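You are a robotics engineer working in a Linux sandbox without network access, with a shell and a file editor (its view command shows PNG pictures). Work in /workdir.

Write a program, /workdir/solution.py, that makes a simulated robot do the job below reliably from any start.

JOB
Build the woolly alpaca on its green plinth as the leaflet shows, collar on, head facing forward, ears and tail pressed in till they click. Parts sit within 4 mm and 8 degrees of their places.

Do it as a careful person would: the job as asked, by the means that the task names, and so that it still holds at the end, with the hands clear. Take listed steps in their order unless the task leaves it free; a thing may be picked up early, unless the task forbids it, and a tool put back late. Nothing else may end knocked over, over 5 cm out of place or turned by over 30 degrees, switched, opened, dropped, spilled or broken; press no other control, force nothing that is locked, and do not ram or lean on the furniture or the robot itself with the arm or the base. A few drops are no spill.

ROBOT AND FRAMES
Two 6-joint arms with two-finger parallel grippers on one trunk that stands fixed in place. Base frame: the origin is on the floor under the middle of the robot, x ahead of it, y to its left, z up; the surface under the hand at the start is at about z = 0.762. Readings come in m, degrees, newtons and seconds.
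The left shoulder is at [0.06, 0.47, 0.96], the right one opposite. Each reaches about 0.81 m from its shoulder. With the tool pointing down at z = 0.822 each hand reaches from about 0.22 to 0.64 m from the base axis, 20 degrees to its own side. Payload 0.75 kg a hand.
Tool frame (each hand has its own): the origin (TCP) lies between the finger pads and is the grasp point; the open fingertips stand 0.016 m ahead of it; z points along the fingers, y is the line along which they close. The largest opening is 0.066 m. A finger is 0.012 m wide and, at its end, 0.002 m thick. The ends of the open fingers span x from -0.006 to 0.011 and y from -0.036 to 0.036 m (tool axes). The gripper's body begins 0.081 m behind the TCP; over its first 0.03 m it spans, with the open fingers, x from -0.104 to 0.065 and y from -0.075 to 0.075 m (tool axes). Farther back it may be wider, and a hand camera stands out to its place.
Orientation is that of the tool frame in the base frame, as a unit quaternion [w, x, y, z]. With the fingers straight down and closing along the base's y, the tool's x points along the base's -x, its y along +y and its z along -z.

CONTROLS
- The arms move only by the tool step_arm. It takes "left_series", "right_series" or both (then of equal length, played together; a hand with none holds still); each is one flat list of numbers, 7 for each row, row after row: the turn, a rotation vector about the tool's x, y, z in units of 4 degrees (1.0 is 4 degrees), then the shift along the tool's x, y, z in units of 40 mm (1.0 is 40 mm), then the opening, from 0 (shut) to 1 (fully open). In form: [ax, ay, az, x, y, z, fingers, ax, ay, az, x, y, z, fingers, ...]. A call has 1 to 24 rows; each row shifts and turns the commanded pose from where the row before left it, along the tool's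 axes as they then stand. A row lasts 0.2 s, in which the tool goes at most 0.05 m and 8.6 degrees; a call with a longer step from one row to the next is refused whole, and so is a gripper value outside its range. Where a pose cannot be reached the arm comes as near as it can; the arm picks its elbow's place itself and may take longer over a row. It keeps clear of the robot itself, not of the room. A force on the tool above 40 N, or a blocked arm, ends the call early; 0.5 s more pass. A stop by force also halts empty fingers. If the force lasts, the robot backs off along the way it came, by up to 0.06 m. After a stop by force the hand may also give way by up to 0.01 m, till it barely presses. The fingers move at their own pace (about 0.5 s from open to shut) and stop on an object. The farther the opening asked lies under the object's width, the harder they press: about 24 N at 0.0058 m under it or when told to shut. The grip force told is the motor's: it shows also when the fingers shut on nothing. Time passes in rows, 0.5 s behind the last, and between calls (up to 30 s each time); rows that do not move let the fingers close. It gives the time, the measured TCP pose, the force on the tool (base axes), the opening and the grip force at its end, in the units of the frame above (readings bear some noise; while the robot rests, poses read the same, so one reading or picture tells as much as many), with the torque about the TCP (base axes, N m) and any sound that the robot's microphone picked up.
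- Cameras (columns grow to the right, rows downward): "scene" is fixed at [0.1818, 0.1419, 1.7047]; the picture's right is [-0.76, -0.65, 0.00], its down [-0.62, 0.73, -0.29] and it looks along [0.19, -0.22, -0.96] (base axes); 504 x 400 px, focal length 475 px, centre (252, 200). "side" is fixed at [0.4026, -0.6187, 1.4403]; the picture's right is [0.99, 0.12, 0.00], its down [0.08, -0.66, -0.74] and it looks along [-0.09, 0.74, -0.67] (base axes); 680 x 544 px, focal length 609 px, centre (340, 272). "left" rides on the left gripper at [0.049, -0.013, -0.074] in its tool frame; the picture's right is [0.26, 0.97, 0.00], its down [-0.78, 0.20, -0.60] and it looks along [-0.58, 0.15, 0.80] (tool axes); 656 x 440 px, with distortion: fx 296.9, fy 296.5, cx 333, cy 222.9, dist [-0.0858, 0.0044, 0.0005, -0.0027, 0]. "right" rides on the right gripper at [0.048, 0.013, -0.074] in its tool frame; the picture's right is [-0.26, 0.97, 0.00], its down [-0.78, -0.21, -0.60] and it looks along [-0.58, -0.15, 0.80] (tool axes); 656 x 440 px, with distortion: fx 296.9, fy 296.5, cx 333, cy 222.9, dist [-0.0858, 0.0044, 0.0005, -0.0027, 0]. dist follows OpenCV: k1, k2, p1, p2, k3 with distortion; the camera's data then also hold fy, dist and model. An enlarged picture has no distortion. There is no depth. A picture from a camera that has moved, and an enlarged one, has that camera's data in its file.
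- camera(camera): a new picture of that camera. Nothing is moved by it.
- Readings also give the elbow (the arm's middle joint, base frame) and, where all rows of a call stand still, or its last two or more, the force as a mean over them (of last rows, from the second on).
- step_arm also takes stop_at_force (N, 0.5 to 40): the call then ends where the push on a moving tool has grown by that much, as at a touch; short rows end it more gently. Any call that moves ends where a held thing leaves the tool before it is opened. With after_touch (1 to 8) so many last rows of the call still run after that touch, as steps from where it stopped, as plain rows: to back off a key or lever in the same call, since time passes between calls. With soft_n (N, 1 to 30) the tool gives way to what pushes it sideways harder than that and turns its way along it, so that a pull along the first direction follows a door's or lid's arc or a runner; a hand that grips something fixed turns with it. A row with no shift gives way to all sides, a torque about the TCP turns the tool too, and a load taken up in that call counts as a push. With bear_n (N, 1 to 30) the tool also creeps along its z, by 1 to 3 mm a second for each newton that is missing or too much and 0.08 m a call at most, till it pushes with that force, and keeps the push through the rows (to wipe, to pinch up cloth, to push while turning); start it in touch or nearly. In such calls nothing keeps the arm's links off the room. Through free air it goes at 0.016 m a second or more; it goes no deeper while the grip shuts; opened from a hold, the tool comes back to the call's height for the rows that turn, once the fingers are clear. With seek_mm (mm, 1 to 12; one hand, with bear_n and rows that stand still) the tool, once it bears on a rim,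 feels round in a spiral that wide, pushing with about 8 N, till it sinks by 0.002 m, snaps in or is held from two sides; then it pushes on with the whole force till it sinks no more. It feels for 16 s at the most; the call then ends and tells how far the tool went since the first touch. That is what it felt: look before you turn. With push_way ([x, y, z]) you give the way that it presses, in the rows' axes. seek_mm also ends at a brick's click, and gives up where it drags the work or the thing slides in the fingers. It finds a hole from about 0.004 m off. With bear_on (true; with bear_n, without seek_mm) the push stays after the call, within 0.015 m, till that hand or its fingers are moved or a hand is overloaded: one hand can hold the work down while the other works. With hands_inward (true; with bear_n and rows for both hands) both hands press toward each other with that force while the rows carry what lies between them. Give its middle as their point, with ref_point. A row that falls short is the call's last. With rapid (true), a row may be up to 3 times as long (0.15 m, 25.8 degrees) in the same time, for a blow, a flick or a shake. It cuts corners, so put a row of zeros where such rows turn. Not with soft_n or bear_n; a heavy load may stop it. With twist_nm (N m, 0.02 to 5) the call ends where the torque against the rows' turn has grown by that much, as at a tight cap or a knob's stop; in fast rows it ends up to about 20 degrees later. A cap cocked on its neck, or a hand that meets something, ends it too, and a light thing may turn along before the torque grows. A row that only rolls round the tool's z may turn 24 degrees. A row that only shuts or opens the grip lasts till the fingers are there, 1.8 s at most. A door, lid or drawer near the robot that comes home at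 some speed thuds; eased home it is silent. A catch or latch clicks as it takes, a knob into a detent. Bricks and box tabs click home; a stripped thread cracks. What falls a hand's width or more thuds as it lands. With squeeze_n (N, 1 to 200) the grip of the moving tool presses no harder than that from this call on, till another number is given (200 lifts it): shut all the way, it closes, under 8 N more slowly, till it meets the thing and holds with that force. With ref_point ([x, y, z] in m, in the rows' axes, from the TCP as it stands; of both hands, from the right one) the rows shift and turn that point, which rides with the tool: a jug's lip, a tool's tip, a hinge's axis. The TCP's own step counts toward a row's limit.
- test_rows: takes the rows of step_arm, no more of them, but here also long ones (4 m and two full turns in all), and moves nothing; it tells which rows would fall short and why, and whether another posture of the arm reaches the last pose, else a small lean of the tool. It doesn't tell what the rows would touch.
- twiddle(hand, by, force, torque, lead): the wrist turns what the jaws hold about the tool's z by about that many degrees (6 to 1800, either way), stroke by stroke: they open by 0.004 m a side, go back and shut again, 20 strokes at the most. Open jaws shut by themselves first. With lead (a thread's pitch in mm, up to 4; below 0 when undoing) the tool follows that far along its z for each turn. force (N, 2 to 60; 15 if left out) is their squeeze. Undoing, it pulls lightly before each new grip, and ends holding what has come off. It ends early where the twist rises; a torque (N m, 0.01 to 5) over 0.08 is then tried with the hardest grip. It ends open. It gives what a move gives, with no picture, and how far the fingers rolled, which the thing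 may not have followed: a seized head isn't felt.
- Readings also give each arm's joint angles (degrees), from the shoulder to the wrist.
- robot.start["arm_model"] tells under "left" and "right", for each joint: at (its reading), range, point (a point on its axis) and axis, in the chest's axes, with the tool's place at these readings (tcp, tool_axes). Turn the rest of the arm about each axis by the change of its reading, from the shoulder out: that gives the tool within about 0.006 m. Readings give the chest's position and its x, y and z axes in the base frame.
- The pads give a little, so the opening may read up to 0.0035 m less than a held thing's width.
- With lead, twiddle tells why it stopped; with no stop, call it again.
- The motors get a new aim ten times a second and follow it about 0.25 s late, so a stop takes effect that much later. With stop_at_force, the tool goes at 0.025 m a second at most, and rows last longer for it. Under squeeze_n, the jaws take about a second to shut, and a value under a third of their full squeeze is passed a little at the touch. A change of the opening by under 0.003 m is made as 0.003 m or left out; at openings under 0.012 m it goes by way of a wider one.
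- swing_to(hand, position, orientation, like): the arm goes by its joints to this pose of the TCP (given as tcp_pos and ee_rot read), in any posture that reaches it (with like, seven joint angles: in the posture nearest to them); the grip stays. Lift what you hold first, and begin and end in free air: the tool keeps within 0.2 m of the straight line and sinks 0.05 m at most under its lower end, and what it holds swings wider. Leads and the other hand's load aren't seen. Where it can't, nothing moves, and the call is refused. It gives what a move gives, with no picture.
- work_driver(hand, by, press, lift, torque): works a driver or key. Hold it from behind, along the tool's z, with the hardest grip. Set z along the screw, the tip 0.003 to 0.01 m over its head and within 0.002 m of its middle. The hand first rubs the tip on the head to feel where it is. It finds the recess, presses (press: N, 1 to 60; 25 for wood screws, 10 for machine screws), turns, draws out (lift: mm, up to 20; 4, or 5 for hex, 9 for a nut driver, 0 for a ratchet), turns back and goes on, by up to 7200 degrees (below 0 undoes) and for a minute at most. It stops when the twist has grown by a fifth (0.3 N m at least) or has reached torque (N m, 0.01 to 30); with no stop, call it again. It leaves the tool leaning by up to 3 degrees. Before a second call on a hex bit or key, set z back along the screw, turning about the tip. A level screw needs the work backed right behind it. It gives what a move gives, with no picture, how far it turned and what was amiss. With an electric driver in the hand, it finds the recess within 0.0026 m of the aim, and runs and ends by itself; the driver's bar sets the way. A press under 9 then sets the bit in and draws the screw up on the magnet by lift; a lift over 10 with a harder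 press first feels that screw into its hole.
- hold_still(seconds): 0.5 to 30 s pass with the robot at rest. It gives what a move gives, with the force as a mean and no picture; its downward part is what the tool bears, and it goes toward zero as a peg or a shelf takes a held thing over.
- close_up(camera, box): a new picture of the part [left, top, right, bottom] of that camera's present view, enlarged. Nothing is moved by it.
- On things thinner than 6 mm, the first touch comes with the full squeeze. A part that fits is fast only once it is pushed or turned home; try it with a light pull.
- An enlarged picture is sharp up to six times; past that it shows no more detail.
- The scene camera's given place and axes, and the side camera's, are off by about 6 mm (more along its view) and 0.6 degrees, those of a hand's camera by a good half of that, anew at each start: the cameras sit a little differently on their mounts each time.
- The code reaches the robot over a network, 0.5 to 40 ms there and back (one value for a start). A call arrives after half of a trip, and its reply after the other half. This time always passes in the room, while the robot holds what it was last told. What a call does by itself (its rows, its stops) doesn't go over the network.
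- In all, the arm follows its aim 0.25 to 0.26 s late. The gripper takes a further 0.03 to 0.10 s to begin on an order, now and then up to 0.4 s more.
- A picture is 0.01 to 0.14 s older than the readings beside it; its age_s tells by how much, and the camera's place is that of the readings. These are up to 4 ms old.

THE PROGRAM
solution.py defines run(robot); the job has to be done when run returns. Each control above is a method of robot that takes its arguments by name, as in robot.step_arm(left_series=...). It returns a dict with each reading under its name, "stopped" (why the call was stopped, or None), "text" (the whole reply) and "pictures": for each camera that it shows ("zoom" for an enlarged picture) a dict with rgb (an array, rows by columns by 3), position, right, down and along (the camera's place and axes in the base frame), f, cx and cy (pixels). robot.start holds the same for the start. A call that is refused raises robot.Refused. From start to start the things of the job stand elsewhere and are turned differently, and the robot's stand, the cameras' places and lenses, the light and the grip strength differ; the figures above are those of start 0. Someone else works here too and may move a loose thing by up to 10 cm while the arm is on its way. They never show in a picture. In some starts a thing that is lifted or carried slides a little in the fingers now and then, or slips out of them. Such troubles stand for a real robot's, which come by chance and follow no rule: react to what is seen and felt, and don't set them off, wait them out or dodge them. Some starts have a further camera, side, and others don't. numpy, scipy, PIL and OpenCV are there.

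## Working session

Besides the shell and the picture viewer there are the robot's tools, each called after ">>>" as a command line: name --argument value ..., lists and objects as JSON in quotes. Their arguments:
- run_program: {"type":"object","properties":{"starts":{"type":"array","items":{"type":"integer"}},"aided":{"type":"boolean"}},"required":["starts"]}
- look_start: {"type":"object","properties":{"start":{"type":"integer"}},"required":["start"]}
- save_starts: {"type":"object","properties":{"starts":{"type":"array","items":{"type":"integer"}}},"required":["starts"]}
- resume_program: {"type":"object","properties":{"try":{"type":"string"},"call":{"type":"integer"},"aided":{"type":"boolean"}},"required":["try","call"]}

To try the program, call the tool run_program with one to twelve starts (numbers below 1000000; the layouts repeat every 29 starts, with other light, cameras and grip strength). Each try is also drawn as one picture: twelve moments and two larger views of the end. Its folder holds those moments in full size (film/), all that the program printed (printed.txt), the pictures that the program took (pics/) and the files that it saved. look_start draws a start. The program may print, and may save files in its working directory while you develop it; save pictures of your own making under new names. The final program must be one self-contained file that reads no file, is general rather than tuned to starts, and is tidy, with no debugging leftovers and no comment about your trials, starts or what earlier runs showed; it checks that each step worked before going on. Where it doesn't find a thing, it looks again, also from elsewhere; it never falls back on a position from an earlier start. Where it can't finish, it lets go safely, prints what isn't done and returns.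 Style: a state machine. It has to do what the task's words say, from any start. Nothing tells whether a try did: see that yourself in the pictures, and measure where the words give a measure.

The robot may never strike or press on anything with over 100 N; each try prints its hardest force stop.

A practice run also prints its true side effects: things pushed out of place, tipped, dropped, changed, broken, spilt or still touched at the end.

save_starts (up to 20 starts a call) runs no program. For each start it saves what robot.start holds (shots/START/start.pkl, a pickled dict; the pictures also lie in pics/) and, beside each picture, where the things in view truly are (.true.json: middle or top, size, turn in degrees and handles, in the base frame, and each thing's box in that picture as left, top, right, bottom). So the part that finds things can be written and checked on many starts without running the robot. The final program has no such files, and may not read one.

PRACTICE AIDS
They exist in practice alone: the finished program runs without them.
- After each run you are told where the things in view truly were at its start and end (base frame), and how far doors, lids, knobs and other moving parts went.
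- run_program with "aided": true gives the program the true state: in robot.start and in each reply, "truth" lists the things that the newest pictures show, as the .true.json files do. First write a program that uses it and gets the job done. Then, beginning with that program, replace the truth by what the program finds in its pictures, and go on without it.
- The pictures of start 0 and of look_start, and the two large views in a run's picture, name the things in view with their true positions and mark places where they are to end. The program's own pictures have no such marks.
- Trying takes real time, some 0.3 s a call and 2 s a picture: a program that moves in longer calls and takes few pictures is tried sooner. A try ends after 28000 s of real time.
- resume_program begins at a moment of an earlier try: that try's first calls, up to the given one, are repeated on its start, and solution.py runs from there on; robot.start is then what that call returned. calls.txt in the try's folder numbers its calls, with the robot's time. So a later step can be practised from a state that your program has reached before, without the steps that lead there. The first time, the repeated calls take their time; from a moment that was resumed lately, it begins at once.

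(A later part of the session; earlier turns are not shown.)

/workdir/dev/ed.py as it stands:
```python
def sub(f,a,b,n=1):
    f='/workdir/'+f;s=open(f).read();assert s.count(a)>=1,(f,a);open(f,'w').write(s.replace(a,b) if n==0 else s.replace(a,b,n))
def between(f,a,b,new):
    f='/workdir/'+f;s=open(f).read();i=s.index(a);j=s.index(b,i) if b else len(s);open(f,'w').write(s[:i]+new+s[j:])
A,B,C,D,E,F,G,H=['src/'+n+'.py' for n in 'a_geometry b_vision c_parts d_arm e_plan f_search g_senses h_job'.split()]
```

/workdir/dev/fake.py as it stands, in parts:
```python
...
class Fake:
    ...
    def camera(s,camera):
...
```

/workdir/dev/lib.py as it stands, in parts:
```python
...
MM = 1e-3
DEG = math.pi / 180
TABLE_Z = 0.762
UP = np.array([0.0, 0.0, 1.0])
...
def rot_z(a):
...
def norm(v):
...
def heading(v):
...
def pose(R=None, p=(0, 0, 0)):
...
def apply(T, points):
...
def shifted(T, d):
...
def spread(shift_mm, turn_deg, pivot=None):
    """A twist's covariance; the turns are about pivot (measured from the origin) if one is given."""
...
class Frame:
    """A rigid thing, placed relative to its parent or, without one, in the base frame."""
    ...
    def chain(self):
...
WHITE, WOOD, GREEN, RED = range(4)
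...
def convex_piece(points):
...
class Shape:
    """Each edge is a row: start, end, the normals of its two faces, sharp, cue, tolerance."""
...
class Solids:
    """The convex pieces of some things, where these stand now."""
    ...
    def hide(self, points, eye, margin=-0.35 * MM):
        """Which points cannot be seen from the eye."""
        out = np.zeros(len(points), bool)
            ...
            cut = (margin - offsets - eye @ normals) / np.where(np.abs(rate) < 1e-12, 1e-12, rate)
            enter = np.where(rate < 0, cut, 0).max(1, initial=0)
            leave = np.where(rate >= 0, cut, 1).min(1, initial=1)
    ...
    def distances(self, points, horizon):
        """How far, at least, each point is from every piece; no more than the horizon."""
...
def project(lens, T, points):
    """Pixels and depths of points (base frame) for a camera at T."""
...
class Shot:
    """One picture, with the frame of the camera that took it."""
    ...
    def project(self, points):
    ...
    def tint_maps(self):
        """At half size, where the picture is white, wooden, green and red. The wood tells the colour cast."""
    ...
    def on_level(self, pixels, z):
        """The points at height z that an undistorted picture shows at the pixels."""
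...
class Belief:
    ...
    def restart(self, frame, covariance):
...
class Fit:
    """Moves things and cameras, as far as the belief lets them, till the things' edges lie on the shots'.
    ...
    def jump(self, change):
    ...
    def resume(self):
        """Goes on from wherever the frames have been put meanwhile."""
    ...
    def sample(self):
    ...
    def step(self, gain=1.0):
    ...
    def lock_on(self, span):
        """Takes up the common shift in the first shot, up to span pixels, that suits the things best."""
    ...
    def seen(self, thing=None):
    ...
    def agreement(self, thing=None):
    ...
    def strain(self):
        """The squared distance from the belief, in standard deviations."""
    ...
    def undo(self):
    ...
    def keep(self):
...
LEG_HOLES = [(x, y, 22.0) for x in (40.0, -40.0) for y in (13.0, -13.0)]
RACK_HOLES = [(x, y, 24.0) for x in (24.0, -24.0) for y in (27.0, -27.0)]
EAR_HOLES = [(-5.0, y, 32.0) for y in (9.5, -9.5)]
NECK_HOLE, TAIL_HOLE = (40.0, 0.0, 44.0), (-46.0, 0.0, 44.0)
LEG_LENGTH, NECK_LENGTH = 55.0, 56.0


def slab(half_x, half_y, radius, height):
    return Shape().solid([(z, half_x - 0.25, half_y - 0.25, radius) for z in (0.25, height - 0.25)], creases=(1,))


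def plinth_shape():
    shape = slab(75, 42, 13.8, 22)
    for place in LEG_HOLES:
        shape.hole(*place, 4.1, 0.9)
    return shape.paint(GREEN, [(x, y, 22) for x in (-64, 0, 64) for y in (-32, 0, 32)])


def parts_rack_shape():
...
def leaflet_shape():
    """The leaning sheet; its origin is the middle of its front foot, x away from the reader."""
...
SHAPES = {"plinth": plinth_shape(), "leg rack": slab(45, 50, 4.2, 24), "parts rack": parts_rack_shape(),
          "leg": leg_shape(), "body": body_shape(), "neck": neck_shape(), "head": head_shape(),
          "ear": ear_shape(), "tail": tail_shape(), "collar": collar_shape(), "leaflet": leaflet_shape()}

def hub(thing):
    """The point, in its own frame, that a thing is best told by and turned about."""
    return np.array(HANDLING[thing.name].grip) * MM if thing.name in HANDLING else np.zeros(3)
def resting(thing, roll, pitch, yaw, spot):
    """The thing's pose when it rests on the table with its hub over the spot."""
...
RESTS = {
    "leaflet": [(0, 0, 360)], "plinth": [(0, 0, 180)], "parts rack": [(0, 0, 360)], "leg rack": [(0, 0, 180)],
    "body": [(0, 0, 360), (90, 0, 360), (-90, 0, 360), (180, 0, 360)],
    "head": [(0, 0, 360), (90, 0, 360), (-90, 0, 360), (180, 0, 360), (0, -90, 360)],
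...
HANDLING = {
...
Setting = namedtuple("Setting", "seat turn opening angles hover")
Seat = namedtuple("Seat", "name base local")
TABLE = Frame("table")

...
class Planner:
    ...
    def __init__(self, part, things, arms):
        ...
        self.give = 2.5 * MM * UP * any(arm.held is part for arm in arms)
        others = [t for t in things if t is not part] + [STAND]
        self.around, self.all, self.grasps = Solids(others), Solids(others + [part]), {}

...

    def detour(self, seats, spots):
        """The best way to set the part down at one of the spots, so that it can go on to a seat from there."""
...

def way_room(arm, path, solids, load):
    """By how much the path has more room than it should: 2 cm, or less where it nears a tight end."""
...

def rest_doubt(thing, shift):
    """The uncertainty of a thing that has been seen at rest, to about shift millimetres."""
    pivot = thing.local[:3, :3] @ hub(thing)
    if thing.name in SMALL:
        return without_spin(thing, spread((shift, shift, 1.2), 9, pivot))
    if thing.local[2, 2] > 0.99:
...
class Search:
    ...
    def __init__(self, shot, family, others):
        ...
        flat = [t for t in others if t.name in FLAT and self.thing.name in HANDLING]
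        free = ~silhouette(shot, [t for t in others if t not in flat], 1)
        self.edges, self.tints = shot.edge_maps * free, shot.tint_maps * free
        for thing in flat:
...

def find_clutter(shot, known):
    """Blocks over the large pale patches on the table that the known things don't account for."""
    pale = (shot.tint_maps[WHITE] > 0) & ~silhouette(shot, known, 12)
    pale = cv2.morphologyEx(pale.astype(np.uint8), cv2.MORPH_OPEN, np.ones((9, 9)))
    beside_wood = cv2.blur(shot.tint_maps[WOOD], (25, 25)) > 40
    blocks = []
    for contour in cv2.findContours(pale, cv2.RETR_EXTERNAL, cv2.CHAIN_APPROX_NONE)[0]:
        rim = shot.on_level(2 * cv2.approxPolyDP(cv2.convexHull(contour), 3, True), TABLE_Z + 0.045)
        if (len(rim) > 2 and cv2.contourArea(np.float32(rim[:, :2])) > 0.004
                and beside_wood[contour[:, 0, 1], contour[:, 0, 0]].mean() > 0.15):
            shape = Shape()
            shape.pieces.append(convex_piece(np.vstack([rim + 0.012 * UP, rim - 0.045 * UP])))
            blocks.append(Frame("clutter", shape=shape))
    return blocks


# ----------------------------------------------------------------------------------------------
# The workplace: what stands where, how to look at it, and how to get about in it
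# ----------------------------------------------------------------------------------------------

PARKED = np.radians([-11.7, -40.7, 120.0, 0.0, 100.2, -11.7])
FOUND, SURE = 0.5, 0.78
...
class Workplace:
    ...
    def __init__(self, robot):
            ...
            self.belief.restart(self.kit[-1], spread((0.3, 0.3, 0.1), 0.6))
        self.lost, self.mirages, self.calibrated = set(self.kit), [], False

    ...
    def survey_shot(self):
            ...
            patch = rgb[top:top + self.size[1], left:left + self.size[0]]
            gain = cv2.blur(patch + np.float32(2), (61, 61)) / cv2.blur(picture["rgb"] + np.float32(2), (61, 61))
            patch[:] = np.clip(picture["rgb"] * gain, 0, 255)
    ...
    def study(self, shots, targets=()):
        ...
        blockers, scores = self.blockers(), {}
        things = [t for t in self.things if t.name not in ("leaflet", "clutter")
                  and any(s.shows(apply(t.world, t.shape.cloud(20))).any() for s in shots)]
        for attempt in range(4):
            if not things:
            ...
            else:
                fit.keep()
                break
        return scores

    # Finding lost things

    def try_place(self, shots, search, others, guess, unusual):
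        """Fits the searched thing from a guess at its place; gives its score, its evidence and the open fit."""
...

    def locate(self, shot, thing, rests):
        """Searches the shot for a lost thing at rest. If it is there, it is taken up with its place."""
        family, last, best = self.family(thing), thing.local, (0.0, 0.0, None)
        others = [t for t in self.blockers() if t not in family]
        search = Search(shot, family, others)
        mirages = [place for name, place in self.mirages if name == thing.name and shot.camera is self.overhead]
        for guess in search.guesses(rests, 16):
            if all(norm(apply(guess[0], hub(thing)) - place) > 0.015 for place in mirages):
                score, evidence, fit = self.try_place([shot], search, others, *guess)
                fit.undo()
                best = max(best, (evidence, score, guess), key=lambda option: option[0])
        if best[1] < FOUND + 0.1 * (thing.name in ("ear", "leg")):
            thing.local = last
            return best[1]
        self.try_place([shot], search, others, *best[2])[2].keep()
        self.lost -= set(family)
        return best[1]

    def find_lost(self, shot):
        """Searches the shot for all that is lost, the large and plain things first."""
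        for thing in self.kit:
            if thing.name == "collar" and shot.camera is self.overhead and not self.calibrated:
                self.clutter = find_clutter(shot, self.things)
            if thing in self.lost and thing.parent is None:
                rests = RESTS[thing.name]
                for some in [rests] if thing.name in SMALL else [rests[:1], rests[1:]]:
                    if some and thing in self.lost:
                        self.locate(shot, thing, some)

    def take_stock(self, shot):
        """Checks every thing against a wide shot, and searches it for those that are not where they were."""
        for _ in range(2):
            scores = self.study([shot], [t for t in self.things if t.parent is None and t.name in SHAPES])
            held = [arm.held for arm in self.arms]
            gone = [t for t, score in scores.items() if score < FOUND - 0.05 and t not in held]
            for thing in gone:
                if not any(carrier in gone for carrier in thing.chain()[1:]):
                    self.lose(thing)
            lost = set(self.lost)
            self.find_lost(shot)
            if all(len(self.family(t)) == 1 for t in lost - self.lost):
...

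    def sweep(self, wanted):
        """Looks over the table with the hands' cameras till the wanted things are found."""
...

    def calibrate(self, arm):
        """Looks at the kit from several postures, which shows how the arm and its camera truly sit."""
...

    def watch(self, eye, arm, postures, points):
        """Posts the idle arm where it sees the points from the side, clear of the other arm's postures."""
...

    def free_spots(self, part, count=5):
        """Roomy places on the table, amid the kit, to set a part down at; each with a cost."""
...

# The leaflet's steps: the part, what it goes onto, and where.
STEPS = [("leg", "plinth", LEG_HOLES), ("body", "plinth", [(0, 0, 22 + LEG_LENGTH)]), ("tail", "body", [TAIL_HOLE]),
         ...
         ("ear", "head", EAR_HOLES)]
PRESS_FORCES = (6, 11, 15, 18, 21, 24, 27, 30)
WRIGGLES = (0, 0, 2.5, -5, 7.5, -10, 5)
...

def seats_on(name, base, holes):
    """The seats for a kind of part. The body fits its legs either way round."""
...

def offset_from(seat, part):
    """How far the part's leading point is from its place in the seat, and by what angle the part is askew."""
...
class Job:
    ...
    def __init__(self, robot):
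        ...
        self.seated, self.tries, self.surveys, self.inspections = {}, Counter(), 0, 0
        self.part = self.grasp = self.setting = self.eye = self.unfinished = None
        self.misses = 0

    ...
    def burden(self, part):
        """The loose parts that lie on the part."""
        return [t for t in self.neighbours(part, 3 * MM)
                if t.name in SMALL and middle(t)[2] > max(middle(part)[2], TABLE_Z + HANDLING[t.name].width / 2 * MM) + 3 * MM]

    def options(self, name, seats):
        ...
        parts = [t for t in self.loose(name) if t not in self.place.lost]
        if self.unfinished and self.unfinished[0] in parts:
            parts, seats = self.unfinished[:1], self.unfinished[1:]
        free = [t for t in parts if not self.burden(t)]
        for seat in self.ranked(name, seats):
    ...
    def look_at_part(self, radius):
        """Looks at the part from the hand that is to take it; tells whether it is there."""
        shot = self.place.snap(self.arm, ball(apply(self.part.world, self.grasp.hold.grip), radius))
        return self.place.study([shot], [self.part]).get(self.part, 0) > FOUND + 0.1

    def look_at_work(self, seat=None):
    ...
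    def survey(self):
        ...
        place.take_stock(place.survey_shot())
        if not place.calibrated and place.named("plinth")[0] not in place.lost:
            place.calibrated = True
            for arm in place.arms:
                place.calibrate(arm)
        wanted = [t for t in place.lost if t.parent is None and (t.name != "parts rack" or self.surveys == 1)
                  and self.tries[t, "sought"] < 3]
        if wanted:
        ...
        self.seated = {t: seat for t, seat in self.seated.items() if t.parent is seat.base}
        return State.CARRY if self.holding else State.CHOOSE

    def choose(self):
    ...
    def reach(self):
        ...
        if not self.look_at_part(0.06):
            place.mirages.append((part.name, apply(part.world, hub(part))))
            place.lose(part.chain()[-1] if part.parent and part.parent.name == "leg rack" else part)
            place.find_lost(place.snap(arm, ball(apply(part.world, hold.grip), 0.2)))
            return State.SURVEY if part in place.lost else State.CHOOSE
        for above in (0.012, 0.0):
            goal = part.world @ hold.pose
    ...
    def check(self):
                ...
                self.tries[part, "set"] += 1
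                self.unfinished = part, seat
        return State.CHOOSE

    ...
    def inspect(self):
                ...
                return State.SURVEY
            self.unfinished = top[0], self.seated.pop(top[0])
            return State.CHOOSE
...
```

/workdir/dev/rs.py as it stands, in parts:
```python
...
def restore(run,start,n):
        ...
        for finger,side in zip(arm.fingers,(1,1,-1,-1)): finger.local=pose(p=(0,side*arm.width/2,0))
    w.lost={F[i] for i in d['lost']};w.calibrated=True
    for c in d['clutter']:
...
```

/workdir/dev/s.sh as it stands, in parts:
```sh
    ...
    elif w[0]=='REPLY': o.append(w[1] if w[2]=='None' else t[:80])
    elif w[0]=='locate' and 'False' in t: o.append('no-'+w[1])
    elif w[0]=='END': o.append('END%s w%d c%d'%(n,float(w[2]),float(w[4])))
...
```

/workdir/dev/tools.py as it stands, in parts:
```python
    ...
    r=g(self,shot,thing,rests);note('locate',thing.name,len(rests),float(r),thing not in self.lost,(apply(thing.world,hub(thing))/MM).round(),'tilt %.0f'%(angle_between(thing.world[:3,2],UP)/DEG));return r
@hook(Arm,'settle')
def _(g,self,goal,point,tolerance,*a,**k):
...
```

View /workdir/m.png

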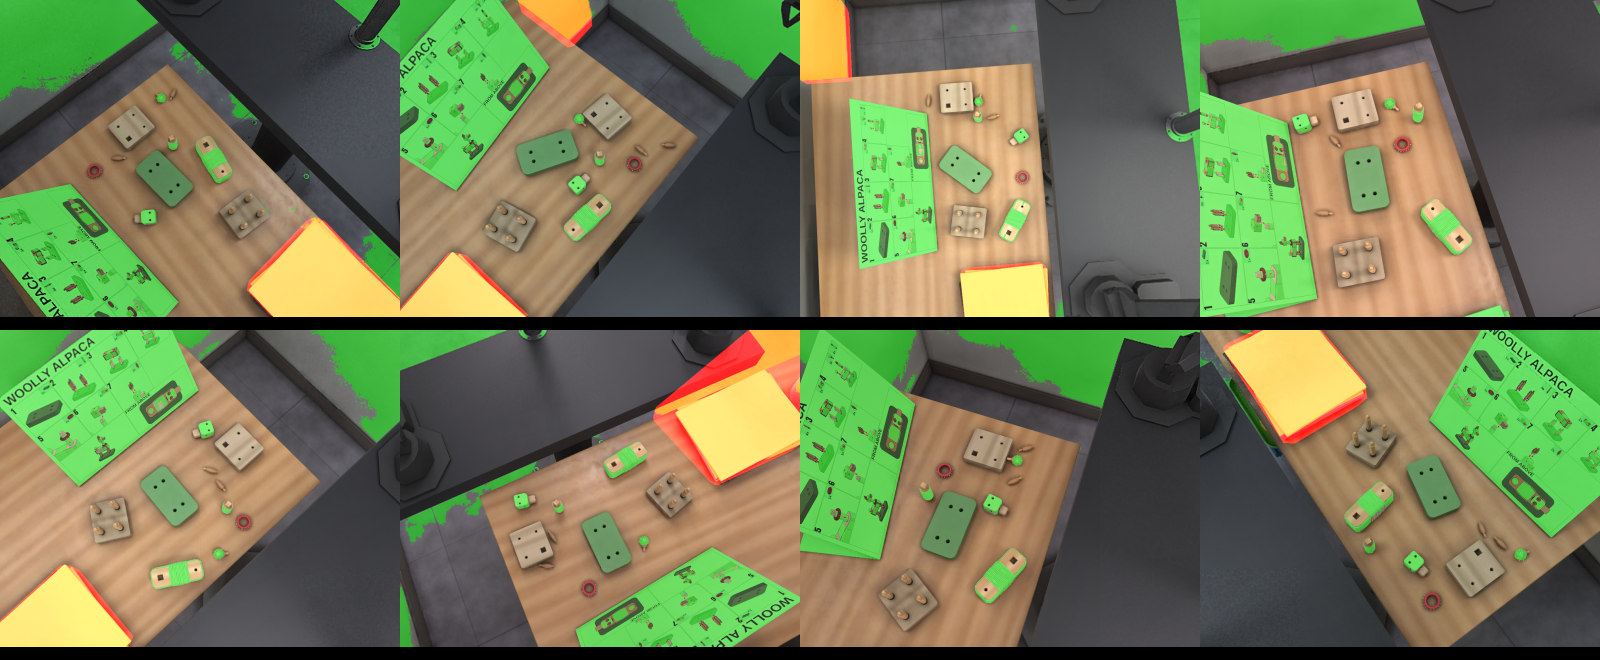

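```bash
cd /workdir; cat > /tmp/e2.py <<'E'
exec(open('/workdir/dev/ed.py').read())
# the camera's own housing does not hide anything
sub(A,'''        """Which points cannot be seen from the eye."""''','''        """Which points cannot be seen from the eye; the camera's own housing doesn't count."""''')
sub(A,'enter = np.where(rate < 0, cut, 0).max(1, initial=0)','enter = np.maximum(np.where(rate < 0, cut, 0).max(1), 0.02 / lengths[near, 0])')
# steps and seats move to the kit
between(H,"# The leaflet's steps","PRESS_FORCES","")
between(H,"def seats_on(","def offset_from","")
sub(E,'Seat = namedtuple("Seat", "name base local")\n','')
sub(C,'''LEG_LENGTH, NECK_LENGTH = 55.0, 56.0
''','''LEG_LENGTH, NECK_LENGTH = 55.0, 56.0

# The leaflet's steps: the part, what it goes onto, and where.
STEPS = [("leg", "plinth", LEG_HOLES), ("body", "plinth", [(0, 0, 22 + LEG_LENGTH)]), ("tail", "body", [TAIL_HOLE]),
         ("neck", "body", [NECK_HOLE]), ("collar", "body", [NECK_HOLE]), ("head", "neck", [(0, 0, NECK_LENGTH)]),
         ("ear", "head", EAR_HOLES)]
Seat = namedtuple("Seat", "name base local")


def seats_on(name, base, holes):
    """The seats for a kind of part. The body fits its legs either way round."""
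    return [Seat(name, base, pose(rot_z(turn), np.array(hole) * MM))
            for hole in holes for turn in ((0, math.pi) if name == "body" else (0,))]
''')
sub(C,'''"leaflet": leaflet_shape()}

def hub''','''"leaflet": leaflet_shape()}


def hub''')
# resting height of small parts
sub(F,'''    if thing.name in SMALL:
        return without_spin(thing, spread((shift, shift, 1.2), 9, pivot))''','''    if thing.name in SMALL:
        return without_spin(thing, spread((shift, shift, 0.4 if raised(thing) < 1.5 * MM else 2), 9, pivot))''')
sub(F,'''def rest_doubt(thing, shift):''','''def raised(part):
    """How much higher an ear or the tail lies than it would on the bare table."""
    return apply(part.world, hub(part))[2] - TABLE_Z - HANDLING[part.name].width / 2 * MM


def rest_doubt(thing, shift):''')
sub(F,'''        free = ~silhouette(shot, [t for t in others if t not in flat], 1)
''','''        free = ~(silhouette(shot, [t for t in others if t not in flat], 1)
                 | silhouette(shot, [t for t in others if t.name == "clutter"], 9))
''')
between(F,'def find_clutter(',None,'''def find_clutter(shot, known):
    """Blocks over what the shot doesn't show, and over large pale patches that no known thing accounts for."""
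    level, table = TABLE_Z + 0.045, np.zeros(shot.tint_maps.shape[1:], np.uint8)
    corners = [(x, y, level) for x, y in ((0.19, -0.3), (0.8, -0.3), (0.8, 0.6), (0.19, 0.6))]
    cv2.fillConvexPoly(table, (shot.project(corners)[0] / 2).astype(np.int32), 1)
    pale = table * (shot.tint_maps[WHITE] > 0) * ~silhouette(shot, known, 12)
    pale = cv2.morphologyEx(pale, cv2.MORPH_OPEN, np.ones((9, 9)))
    beside_wood = cv2.blur(shot.tint_maps[WOOD], (25, 25)) > 40
    patches = [2 * cv2.approxPolyDP(cv2.convexHull(contour), 3, True)
               for contour in cv2.findContours(pale, cv2.RETR_EXTERNAL, cv2.CHAIN_APPROX_NONE)[0]
               if beside_wood[contour[:, 0, 1], contour[:, 0, 0]].mean() > 0.15]
    for span in ((-0.3, 0.01), (0.99, 1.3)):
        strip = np.array([(span[0], -0.3), (span[1], -0.3), (span[1], 1.3), (span[0], 1.3)])
        patches += [strip * shot.size, strip[:, ::-1] * shot.size]
    blocks = []
    for rim in (shot.on_level(patch, level) for patch in patches):
        if len(rim) > 2 and cv2.contourArea(np.float32(rim[:, :2])) > 0.002:
            blocks.append(Frame("clutter", shape=Shape()))
            blocks[-1].shape.pieces.append(convex_piece(np.vstack([rim + 0.012 * UP, rim - 0.045 * UP])))
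    return blocks
''')
sub(G,'(61, 61)','(25, 25)',0)
sub(G,'self.lost, self.mirages, self.calibrated = set(self.kit), [], False','self.lost, self.mirages, self.calibrated = set(self.kit), [], set()')
sub(G,'''        things = [t for t in self.things if t.name not in ("leaflet", "clutter")
                  and any(''','''        things = [t for t in self.things if t.name not in ("leaflet", "clutter")
                  and (t.name not in SMALL or t.parent is not None or t in targets)
                  and any(''')
sub(G,'''                fit.keep()
                break
        return scores
''','''                fit.keep()
                break
        for part in self.things:
            if part.name in SMALL and part.parent is None:
                part.local = shifted(part.local, max(-raised(part) - 0.7 * MM, 0) * UP)
        return scores
''')
between(G,'    def locate(self','    def sweep(self','''    def locate(self, shot, thing, rests):
        """Searches the shot for a lost thing at rest. If it is there, it is taken up with its place."""
        family, last, best = self.family(thing), thing.local, (0.0, 0.0, None)
        others = [t for t in self.blockers() if t not in family]
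        if shot.camera is not self.overhead:
            others = [t for t in others if t.name != "clutter"]
        search = Search(shot, family, others)
        mirages = [place for name, place in self.mirages if name == thing.name and shot.camera is self.overhead]
        for guess in search.guesses(rests, 16):
            if all(norm(apply(guess[0], hub(thing)) - place) > 0.015 for place in mirages):
                score, evidence, fit = self.try_place([shot], search, others, *guess)
                fit.undo()
                best = max(best, (evidence, score, guess), key=lambda option: option[0])
        if best[1] < FOUND + 0.1 * (thing.name in ("ear", "leg")):
            thing.local = last
            return best[1]
        self.try_place([shot], search, others, *best[2])[2].keep()
        self.lost -= set(family)
        self.clutter = [t for t in self.clutter if Solids([t]).distances(middle(thing)[None], MM)[0] > 0]
        return best[1]

    def sockets(self, part):
        """The free seats, and for a leg the free holes of its rack, in which the part may stand."""
        places = [step[1:] for step in STEPS if step[0] == part.name] + [("leg rack", RACK_HOLES)] * (part.name == "leg")
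        seats = [seat for base, holes in places for seat in seats_on(part.name, self.named(base)[0], holes)]
        return [seat for seat in seats if seat.base not in self.lost and all(
            norm((t.world - seat_pose(seat))[:3, 3]) > 8 * MM for t in self.named(part.name) if t not in self.lost)]

    def locate_in_socket(self, shot, part):
        """Looks whether a lost part stands in a socket. If it does, it is taken up with its place."""
        family, last = self.family(part), part.local
        for seat in self.sockets(part):
            part.parent, part.local = seat.base, seat.local
            self.belief.restart(part, 0.1 * jolt(part))
            fit = Fit(self.belief, [shot], family, self.blockers() + family).run(3)
            if fit.seen() >= 16 and fit.agreement() - 0.004 * fit.strain() > FOUND + 0.12:
                fit.keep()
                self.lost -= set(family)
                return
            fit.undo()
        part.parent, part.local = None, last

    def find_lost(self, shot):
        """Searches the shot for all that is lost, the large and plain things first."""
        for thing in self.kit:
            if thing.name == "collar" and shot.camera is self.overhead and not self.calibrated:
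                self.clutter = find_clutter(shot, [t for t in self.kit if t not in self.lost])
            if thing in self.lost and thing.parent is None and self.calibrated:
                self.locate_in_socket(shot, thing)
            rests = RESTS[thing.name]
            for some in [rests] if thing.name in SMALL else [rests[:1], rests[1:]]:
                if some and thing in self.lost and thing.parent is None:
                    self.locate(shot, thing, some)

    def take_stock(self, shot):
        """Checks every thing against a wide shot, and searches it for those that are not where they were."""
        for _ in range(2):
            scores = self.study([shot], [t for t in self.things if t.parent is None and t.name in SHAPES])
            held = [arm.held for arm in self.arms]
            gone = [t for t, score in scores.items()
                    if score < (FOUND - 0.05 if t.parent is None else 0.25) and t not in held]
            for thing in gone:
                if not any(carrier in gone for carrier in thing.chain()[1:]):
                    self.lose(thing)
            lost = set(self.lost)
            self.find_lost(shot)
            if all(len(self.family(t)) == 1 for t in lost - self.lost):
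                break

''')
between(G,'    def calibrate(self','    def watch(self','''    def lock_on(self, arm, shot, things):
        """Fits the things to a wide shot from the arm's camera, however that is rolled; tells whether they match."""
        fit, best = Fit(self.belief, [shot], things, self.blockers()), (0.0, None)
        fit.sample()
        doubt = np.mean([fit.doubt(match) for match in fit.matches] or [0])
        for spin in (0, 2.5, -2.5, 5, -5, 7.5, -7.5, 10, -10) if doubt > 3 else (0,):
            fit.undo()
            arm.linkage.displace(arm.linkage.errors, np.radians([0, 0, 0, 0, 0, spin]))
            if doubt > 3:
                fit.resume().lock_on(min(3.5 * doubt, 75))
            best = max(best, (fit.run(6).agreement(), fit.change), key=lambda pair: pair[0])
            if best[0] > SURE:
                break
        if best[0] < FOUND + 0.1:
            fit.undo()
            return False
        fit.jump(best[1])
        fit.run(3).keep()
        return True

    def calibrate(self, arm):
        """Looks at the kit from several postures, which shows how the arm and its camera truly sit."""
        kit, good = [t for t in self.things if t.name not in SMALL + ("leaflet", "clutter")], 0
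        centre = np.mean([middle(t) for t in kit if t.name in ("plinth", "body", "leg rack", "parts rack", "head")], 0)
        for view in ((0, 62, 0, 0.34), (12, 72, 65, 0.30), (-25, 42, 20, 0.29), (10, 50, -30, 0.27),
                     (-10, 76, -85, 0.29), (0, 70, -10, 0.26), (-12, 55, 45, 0.33), (5, 58, -55, 0.33)):
            if good < 6 and self.view(arm, centre, [view]):
                picture = self.robot.camera(camera=arm.hand)["pictures"][arm.hand]
                arm.read_picture(picture)
                good += self.lock_on(arm, Shot(picture, arm.camera), kit)
        if good >= 3:
            self.calibrated.add(arm)
        self.park(arm)

''')
# detours are checked through to the seat
between(E,'    def detour(self','def way_room','''    def onward(self, place, suitable, limit):
        """The cost of taking the part on from the place in one of the suitable holds, if that is under the limit."""
        planner = Planner(Frame(self.part.name, place, shape=self.part.shape), self.others, self.arms)
        for cost, arm, _, hold, angles in planner.reachable(
                (cost, arm, hold) for cost, arm, hold in suitable if (place @ hold.pose)[2, 2] < -0.65):
            if cost < limit and arm is _:
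                limit = min(limit, cost + planner.try_grasp(arm, hold, angles)[0])
        return limit

    def detour(self, seats, spots):
        """The best way to set the part down at one of the spots, so that it can go on to a seat from there."""
        suitable, stops = self.suitable(seats), []
        for (spot_cost, spot), yaw in itertools.product(spots, np.arange(0, 360, 15) * DEG):
            place = resting(self.part, *RESTS[self.part.name][0][:2], yaw, spot)
            stops.append((spot_cost + (self.onward(place, suitable, 9) if seats else 0), Seat("table", TABLE, place)))
        self.grasps = {}
        holds, best = self.reachable(moving_holds(self.part)), (16.0, None, None)
        for onward, seat in sorted(stops, key=lambda pair: pair[0])[:60]:
            if 1.5 * onward < best[0] - 0.7:
                cost, grasp, setting = self.plan(holds, [seat], best[0] - 0.7 - 1.5 * onward)
                best = (cost + 1.5 * onward, grasp, setting) if grasp else best
        return best


''')
between(E,'    def onward(self','    def detour(self','''    def onward(self, place, suitable):
        """The cost of taking the part on from the place in one of the suitable holds."""
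        planner = Planner(Frame(self.part.name, place, shape=self.part.shape), self.others, self.arms)
        ways, best = [], math.inf
        for wish, arm, hold in suitable:
            lowered = make_hold(place, hold.pose[:3, :3], *self.handling[:2], self.handling.depth)
            if lowered and (place @ hold.pose)[2, 2] < -0.65:
                cost, angles = best_posture(arm, place @ lowered.pose)
                ways.append((wish + 0.6 * cost, arm, lowered, angles))
        for cost, arm, hold, angles in sorted(ways, key=lambda way: way[0])[:6]:
            if cost < min(best, 8):
                best = min(best, cost + planner.try_grasp(arm, hold, angles)[0])
        return best

''')
sub(E,'self.onward(place, suitable, 9)','self.onward(place, suitable)')
sub(E,'''        others = [t for t in things if t is not part] + [STAND]
        self.around, self.all, self.grasps = Solids(others), Solids(others + [part]), {}''','''        self.others, self.grasps = [t for t in things if t is not part], {}
        self.around, self.all = Solids(self.others + [STAND]), Solids(self.others + [STAND, part])''')
sub(G,'def free_spots(self, part, count=5)','def free_spots(self, part, count=7)')
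# the job
sub(H,'self.part = self.grasp = self.setting = self.eye = self.unfinished = None','self.part = self.grasp = self.setting = self.eye = None')
sub(H,'''        if self.unfinished and self.unfinished[0] in parts:
            parts, seats = self.unfinished[:1], self.unfinished[1:]
''','''        begun = [t for t in parts if t.parent is seats[0].base]
        if begun:
            parts, seats = begun[:1], [min(seats, key=lambda seat: norm((seat.local - begun[0].local)[:3, 3])
                                           + 0.01 * offset_from(seat, begun[0])[1])]
''')
sub(H,'''        self.unfinished = None
''','')
sub(H,'''                self.unfinished = part, seat
''','')
sub(H,'self.unfinished = top[0], self.seated.pop(top[0])','del self.seated[top[0]]')
sub(H,'''        return [t for t in self.neighbours(part, 3 * MM)
                if t.name in SMALL and middle(t)[2] > max(middle(part)[2], TABLE_Z + HANDLING[t.name].width / 2 * MM) + 3 * MM]''','''        return [t for t in self.neighbours(part, 3 * MM)
                if t.name in SMALL and raised(t) > 3 * MM and middle(t)[2] > middle(part)[2] + 3 * MM]''')
sub(H,'''        shot = self.place.snap(self.arm, ball(apply(self.part.world, self.grasp.hold.grip), radius))
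        return self.place.study([shot], [self.part]).get(self.part, 0) > FOUND + 0.1
''','''        part, root = self.part, self.part.chain()[-1]
        shot = self.place.snap(self.arm, ball(apply(part.world, self.grasp.hold.grip), radius))
        scores = self.place.study([shot], list(dict.fromkeys([root, part])))
        return scores.get(part, 0) > FOUND + 0.1 * (part.name != "tail") and scores.get(root, 1) > FOUND - 0.1
''')
sub(H,'''        if not place.calibrated and place.named("plinth")[0] not in place.lost:
            place.calibrated = True
            for arm in place.arms:
                place.calibrate(arm)
''','''        for arm in place.arms:
            if arm not in place.calibrated and place.named("plinth")[0] not in place.lost:
                place.calibrate(arm)
''')
sub(H,'''        return State.CARRY if self.holding else State.CHOOSE
''','''        if len(place.calibrated) < len(place.arms):
            return State.SURVEY
        return State.CARRY if self.holding else State.CHOOSE
''')
sub(H,'''            place.mirages.append((part.name, apply(part.world, hub(part))))
            place.lose(part.chain()[-1] if part.parent and part.parent.name == "leg rack" else part)
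            place.find_lost(place.snap(arm, ball(apply(part.world, hold.grip), 0.2)))
            return State.SURVEY if part in place.lost else State.CHOOSE
''','''            if part.parent is not None:
                return State.SURVEY
            place.mirages.append((part.name, apply(part.world, hub(part))))
            place.lose(part)
            place.find_lost(place.snap(arm, ball(apply(part.world, hold.grip), 0.2)))
            return State.SURVEY if part in place.lost else State.CHOOSE
''')
sub('dev/rs.py','w.calibrated=True','w.calibrated=set(w.arms)')
sub('dev/tools.py',"@hook(Arm,'settle')","""@hook(Workplace,'lock_on')
def _(g,self,arm,shot,things):
    os.makedirs('ov',exist_ok=True);n=shot.lens['call'];pickle.dump(snapshot(self,[shot],[]),open('ov/%04d.pkl'%n,'wb'))
    r=g(self,arm,shot,things);note('lock',r,np.degrees(arm.linkage.errors).round(1));return r
@hook(Workplace,'locate_in_socket')
def _(g,self,shot,part): g(self,shot,part);note('socket',part.name,part not in self.lost)
@hook(Arm,'settle')""")
sub('dev/s.sh',"elif w[0]=='locate' and 'False' in t: o.append('no-'+w[1])","elif w[0] in('locate','lock') and 'False' in t and 'no-'+w[1] not in o[-4:]: o.append('no-'+w[1])")
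E
python3 /tmp/e2.py; cat > /tmp/t.py <<'E'
exec(open('/workdir/dev/rs.py').read())
for run,s,n,a in ((15,8,24,1),(15,7,17,0),(15,8,30,1)):
    job,w,shots,T=restore(run,s,n);t=time.time()
    kit=[t for t in w.things if t.name not in SMALL+('leaflet','clutter')]
    print(w.lock_on(w.arms[a],shots[0],kit),np.degrees(w.arms[a].linkage.errors),time.time()-t,{t.name:round(v,2) for t,v in w.study(shots).items()})
ims=[]
for run,s in ((15,8),(15,0),(15,2),(15,6),(15,7),(14,19)):
    n=snaps(run,s);_,_,shots,_=restore(run,s,n[0]);job,w,_,_=restore(run,s,n[1]);sh=shots[0];sh.camera=w.overhead
    cl=find_clutter(sh,w.things)
    g=np.array([(x,y,.79) for x in np.arange(0,.9,.005) for y in np.arange(.6,-.5,-.005)]);d=Solids(cl).distances(g,.01).reshape(180,-1);e=Solids(w.things).distances(g-.015*UP,.01).reshape(180,-1)
    ims.append(np.uint8(np.dstack([d<0,e<0.003,e<0])*255)[::-1].copy())
job,w,shots,T=restore(15,2,[n for n in snaps(15,2) if n<=401][-1]);t=time.time();name,seats=job.open_steps()[0];print(name)
for o in job.options(name,seats):
    print(o[0],o[1] and (o[1].arm.hand,o[2].seat.name,o[2].seat.local[:3,3],heading(o[2].seat.local[:3,0])/DEG),time.time()-t)
    if o[1]: break
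sheet(ims,3,440,360)
E
python3 /tmp/t.py
```

```text
True [ 0.53  0.17  0.12 -2.85  2.06 -3.11] 0.3653905391693115 {'plinth': 0.97, 'body': 0.92, 'leg rack': 0.91, 'parts rack': 0.84, 'head': 0.83, 'collar': 0.74, 'neck': 0.79}
True [-1.26 -0.38  0.18  3.84  0.84  1.42] 0.9398679733276367 {'plinth': 0.98, 'body': 0.86, 'leg rack': 0.79, 'parts rack': 0.76, 'head': 0.88, 'collar': 0.77, 'neck': 0.73, 'leg': 0.77}
False [ 1.6   0.16 -0.73 -1.33  1.54 -2.6 ] 0.05807232856750488 {'plinth': 0.06, 'body': 0.11, 'leg rack': 0.15, 'head': 0.09, 'neck': 0.22, 'leg': 0.17}
head
7.0 None 0.09697461128234863
5.290394292646349 ('right', 'table', array([ 0.53, -0.1 ,  0.76]), 105.0) 1.3981359004974365
```

View /workdir/m.png

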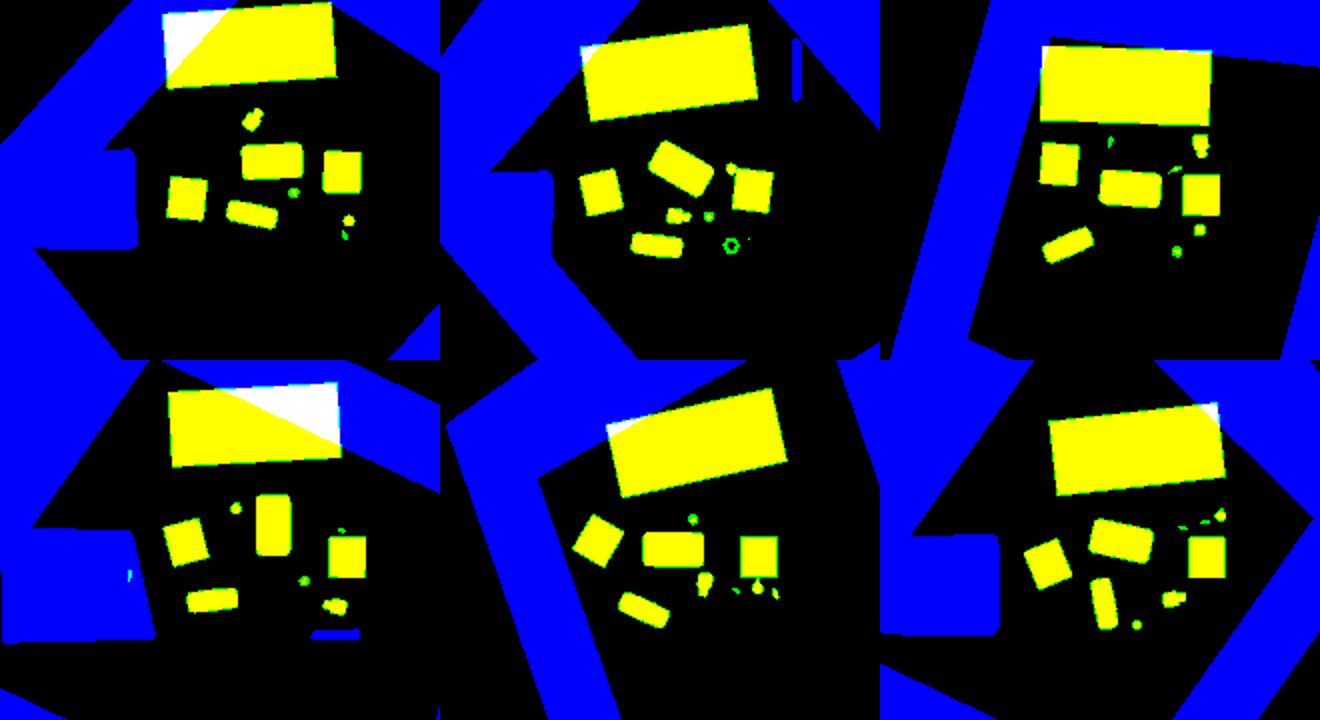

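```bash
cd /workdir && ls && wc -l src/*.py dev/*.py && cat build.py && cat dev/s.sh
```

```text
build.py
dev
lay0.png
lay1.png
m.png
mont.py
old
pics
plotlay.py
runs
shots
solution.py
src
start0
tab.py
tab2.py
   325 src/a_geometry.py
   340 src/b_vision.py
   164 src/c_parts.py
   344 src/d_arm.py
   304 src/e_plan.py
   151 src/f_search.py
   364 src/g_senses.py
   443 src/h_job.py
    19 dev/ana1.py
    39 dev/ana2.py
    10 dev/ana3.py
    20 dev/ana4.py
     7 dev/ana5.py
  2414 dev/backup_014.py
    91 dev/base.py
    41 dev/calib.py
     4 dev/collect.py
    77 dev/dims.py
    24 dev/dyn.py
    37 dev/dyn2.py
    19 dev/dyn3.py
    20 dev/dyn4.py
    15 dev/dyn5.py
    35 dev/dyn6.py
     9 dev/dyn7.py
     5 dev/ed.py
    65 dev/exp1.py
    25 dev/fake.py
    11 dev/g1.py
    14 dev/kin0.py
  2361 dev/lib.py
    30 dev/meas.py
    12 dev/mos.py
    19 dev/ortho.py
    13 dev/ortho2.py
    33 dev/rs.py
    20 dev/sh.py
    34 dev/t1.py
    16 dev/t2.py
    12 dev/t3.py
    23 dev/t4.py
    85 dev/tools.py
    18 dev/truth.py
     3 dev/v1.py
    17 dev/v2.py
    25 dev/v3.py
     7 dev/v4.py
    19 dev/v5.py
  8183 total
import glob,sys
src=''.join(open(f).read() for f in sorted(glob.glob('/workdir/src/*.py')))
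open('/workdir/dev/lib.py','w').write(src)
if len(sys.argv)>1 and sys.argv[1]=='final': open('/workdir/solution.py','w').write(src)
elif len(sys.argv)>1: open('/workdir/solution.py','w').write(src+'\n\n'+''.join(open(f'/workdir/dev/{n}.py').read() for n in sys.argv[1:]))
#!/bin/bash
# summary of a run:  s.sh 015 [pattern]
for d in $(ls -d /workdir/runs/$1_start* | sort -V); do python3 - $d <<'P'
import sys,re
d=sys.argv[1];o=[]
for l in open(d+'/trace.txt'):
    m=re.match(r'\[(\d+)\] (.*)',l)
    if not m: o.append(l.strip()[:150]);continue
    n,t=m.groups();w=t.split()
    if w[0]=='PLAN': o.append('|%s %s%s%s'%(n,w[1],w[2][0].upper(),'>T' if w[4]=='table' else ''))
    elif w[0]=='RESULT': o.append(('ok' if w[2]=='True' else 'BAD')+('' if w[-1]=='0' else 'm'+w[-1]))
    elif w[0]=='==' and w[1] in('SURVEY','RECOVER','GIVE_UP','INSPECT') and n!='0': o.append(w[1][:4]+n)
    elif w[0] in('HALTED','REFUSED','CRASH'): o.append(t[:70])
    elif w[0]=='REPLY': o.append(w[1] if w[2]=='None' else t[:80])
    elif w[0] in('locate','lock') and 'False' in t and 'no-'+w[1] not in o[-4:]: o.append('no-'+w[1])
    elif w[0]=='END': o.append('END%s w%d c%d'%(n,float(w[2]),float(w[4])))
print(d.split('/')[-1],' '.join(o))
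P
cat $d/printed.txt | head -3
done
```

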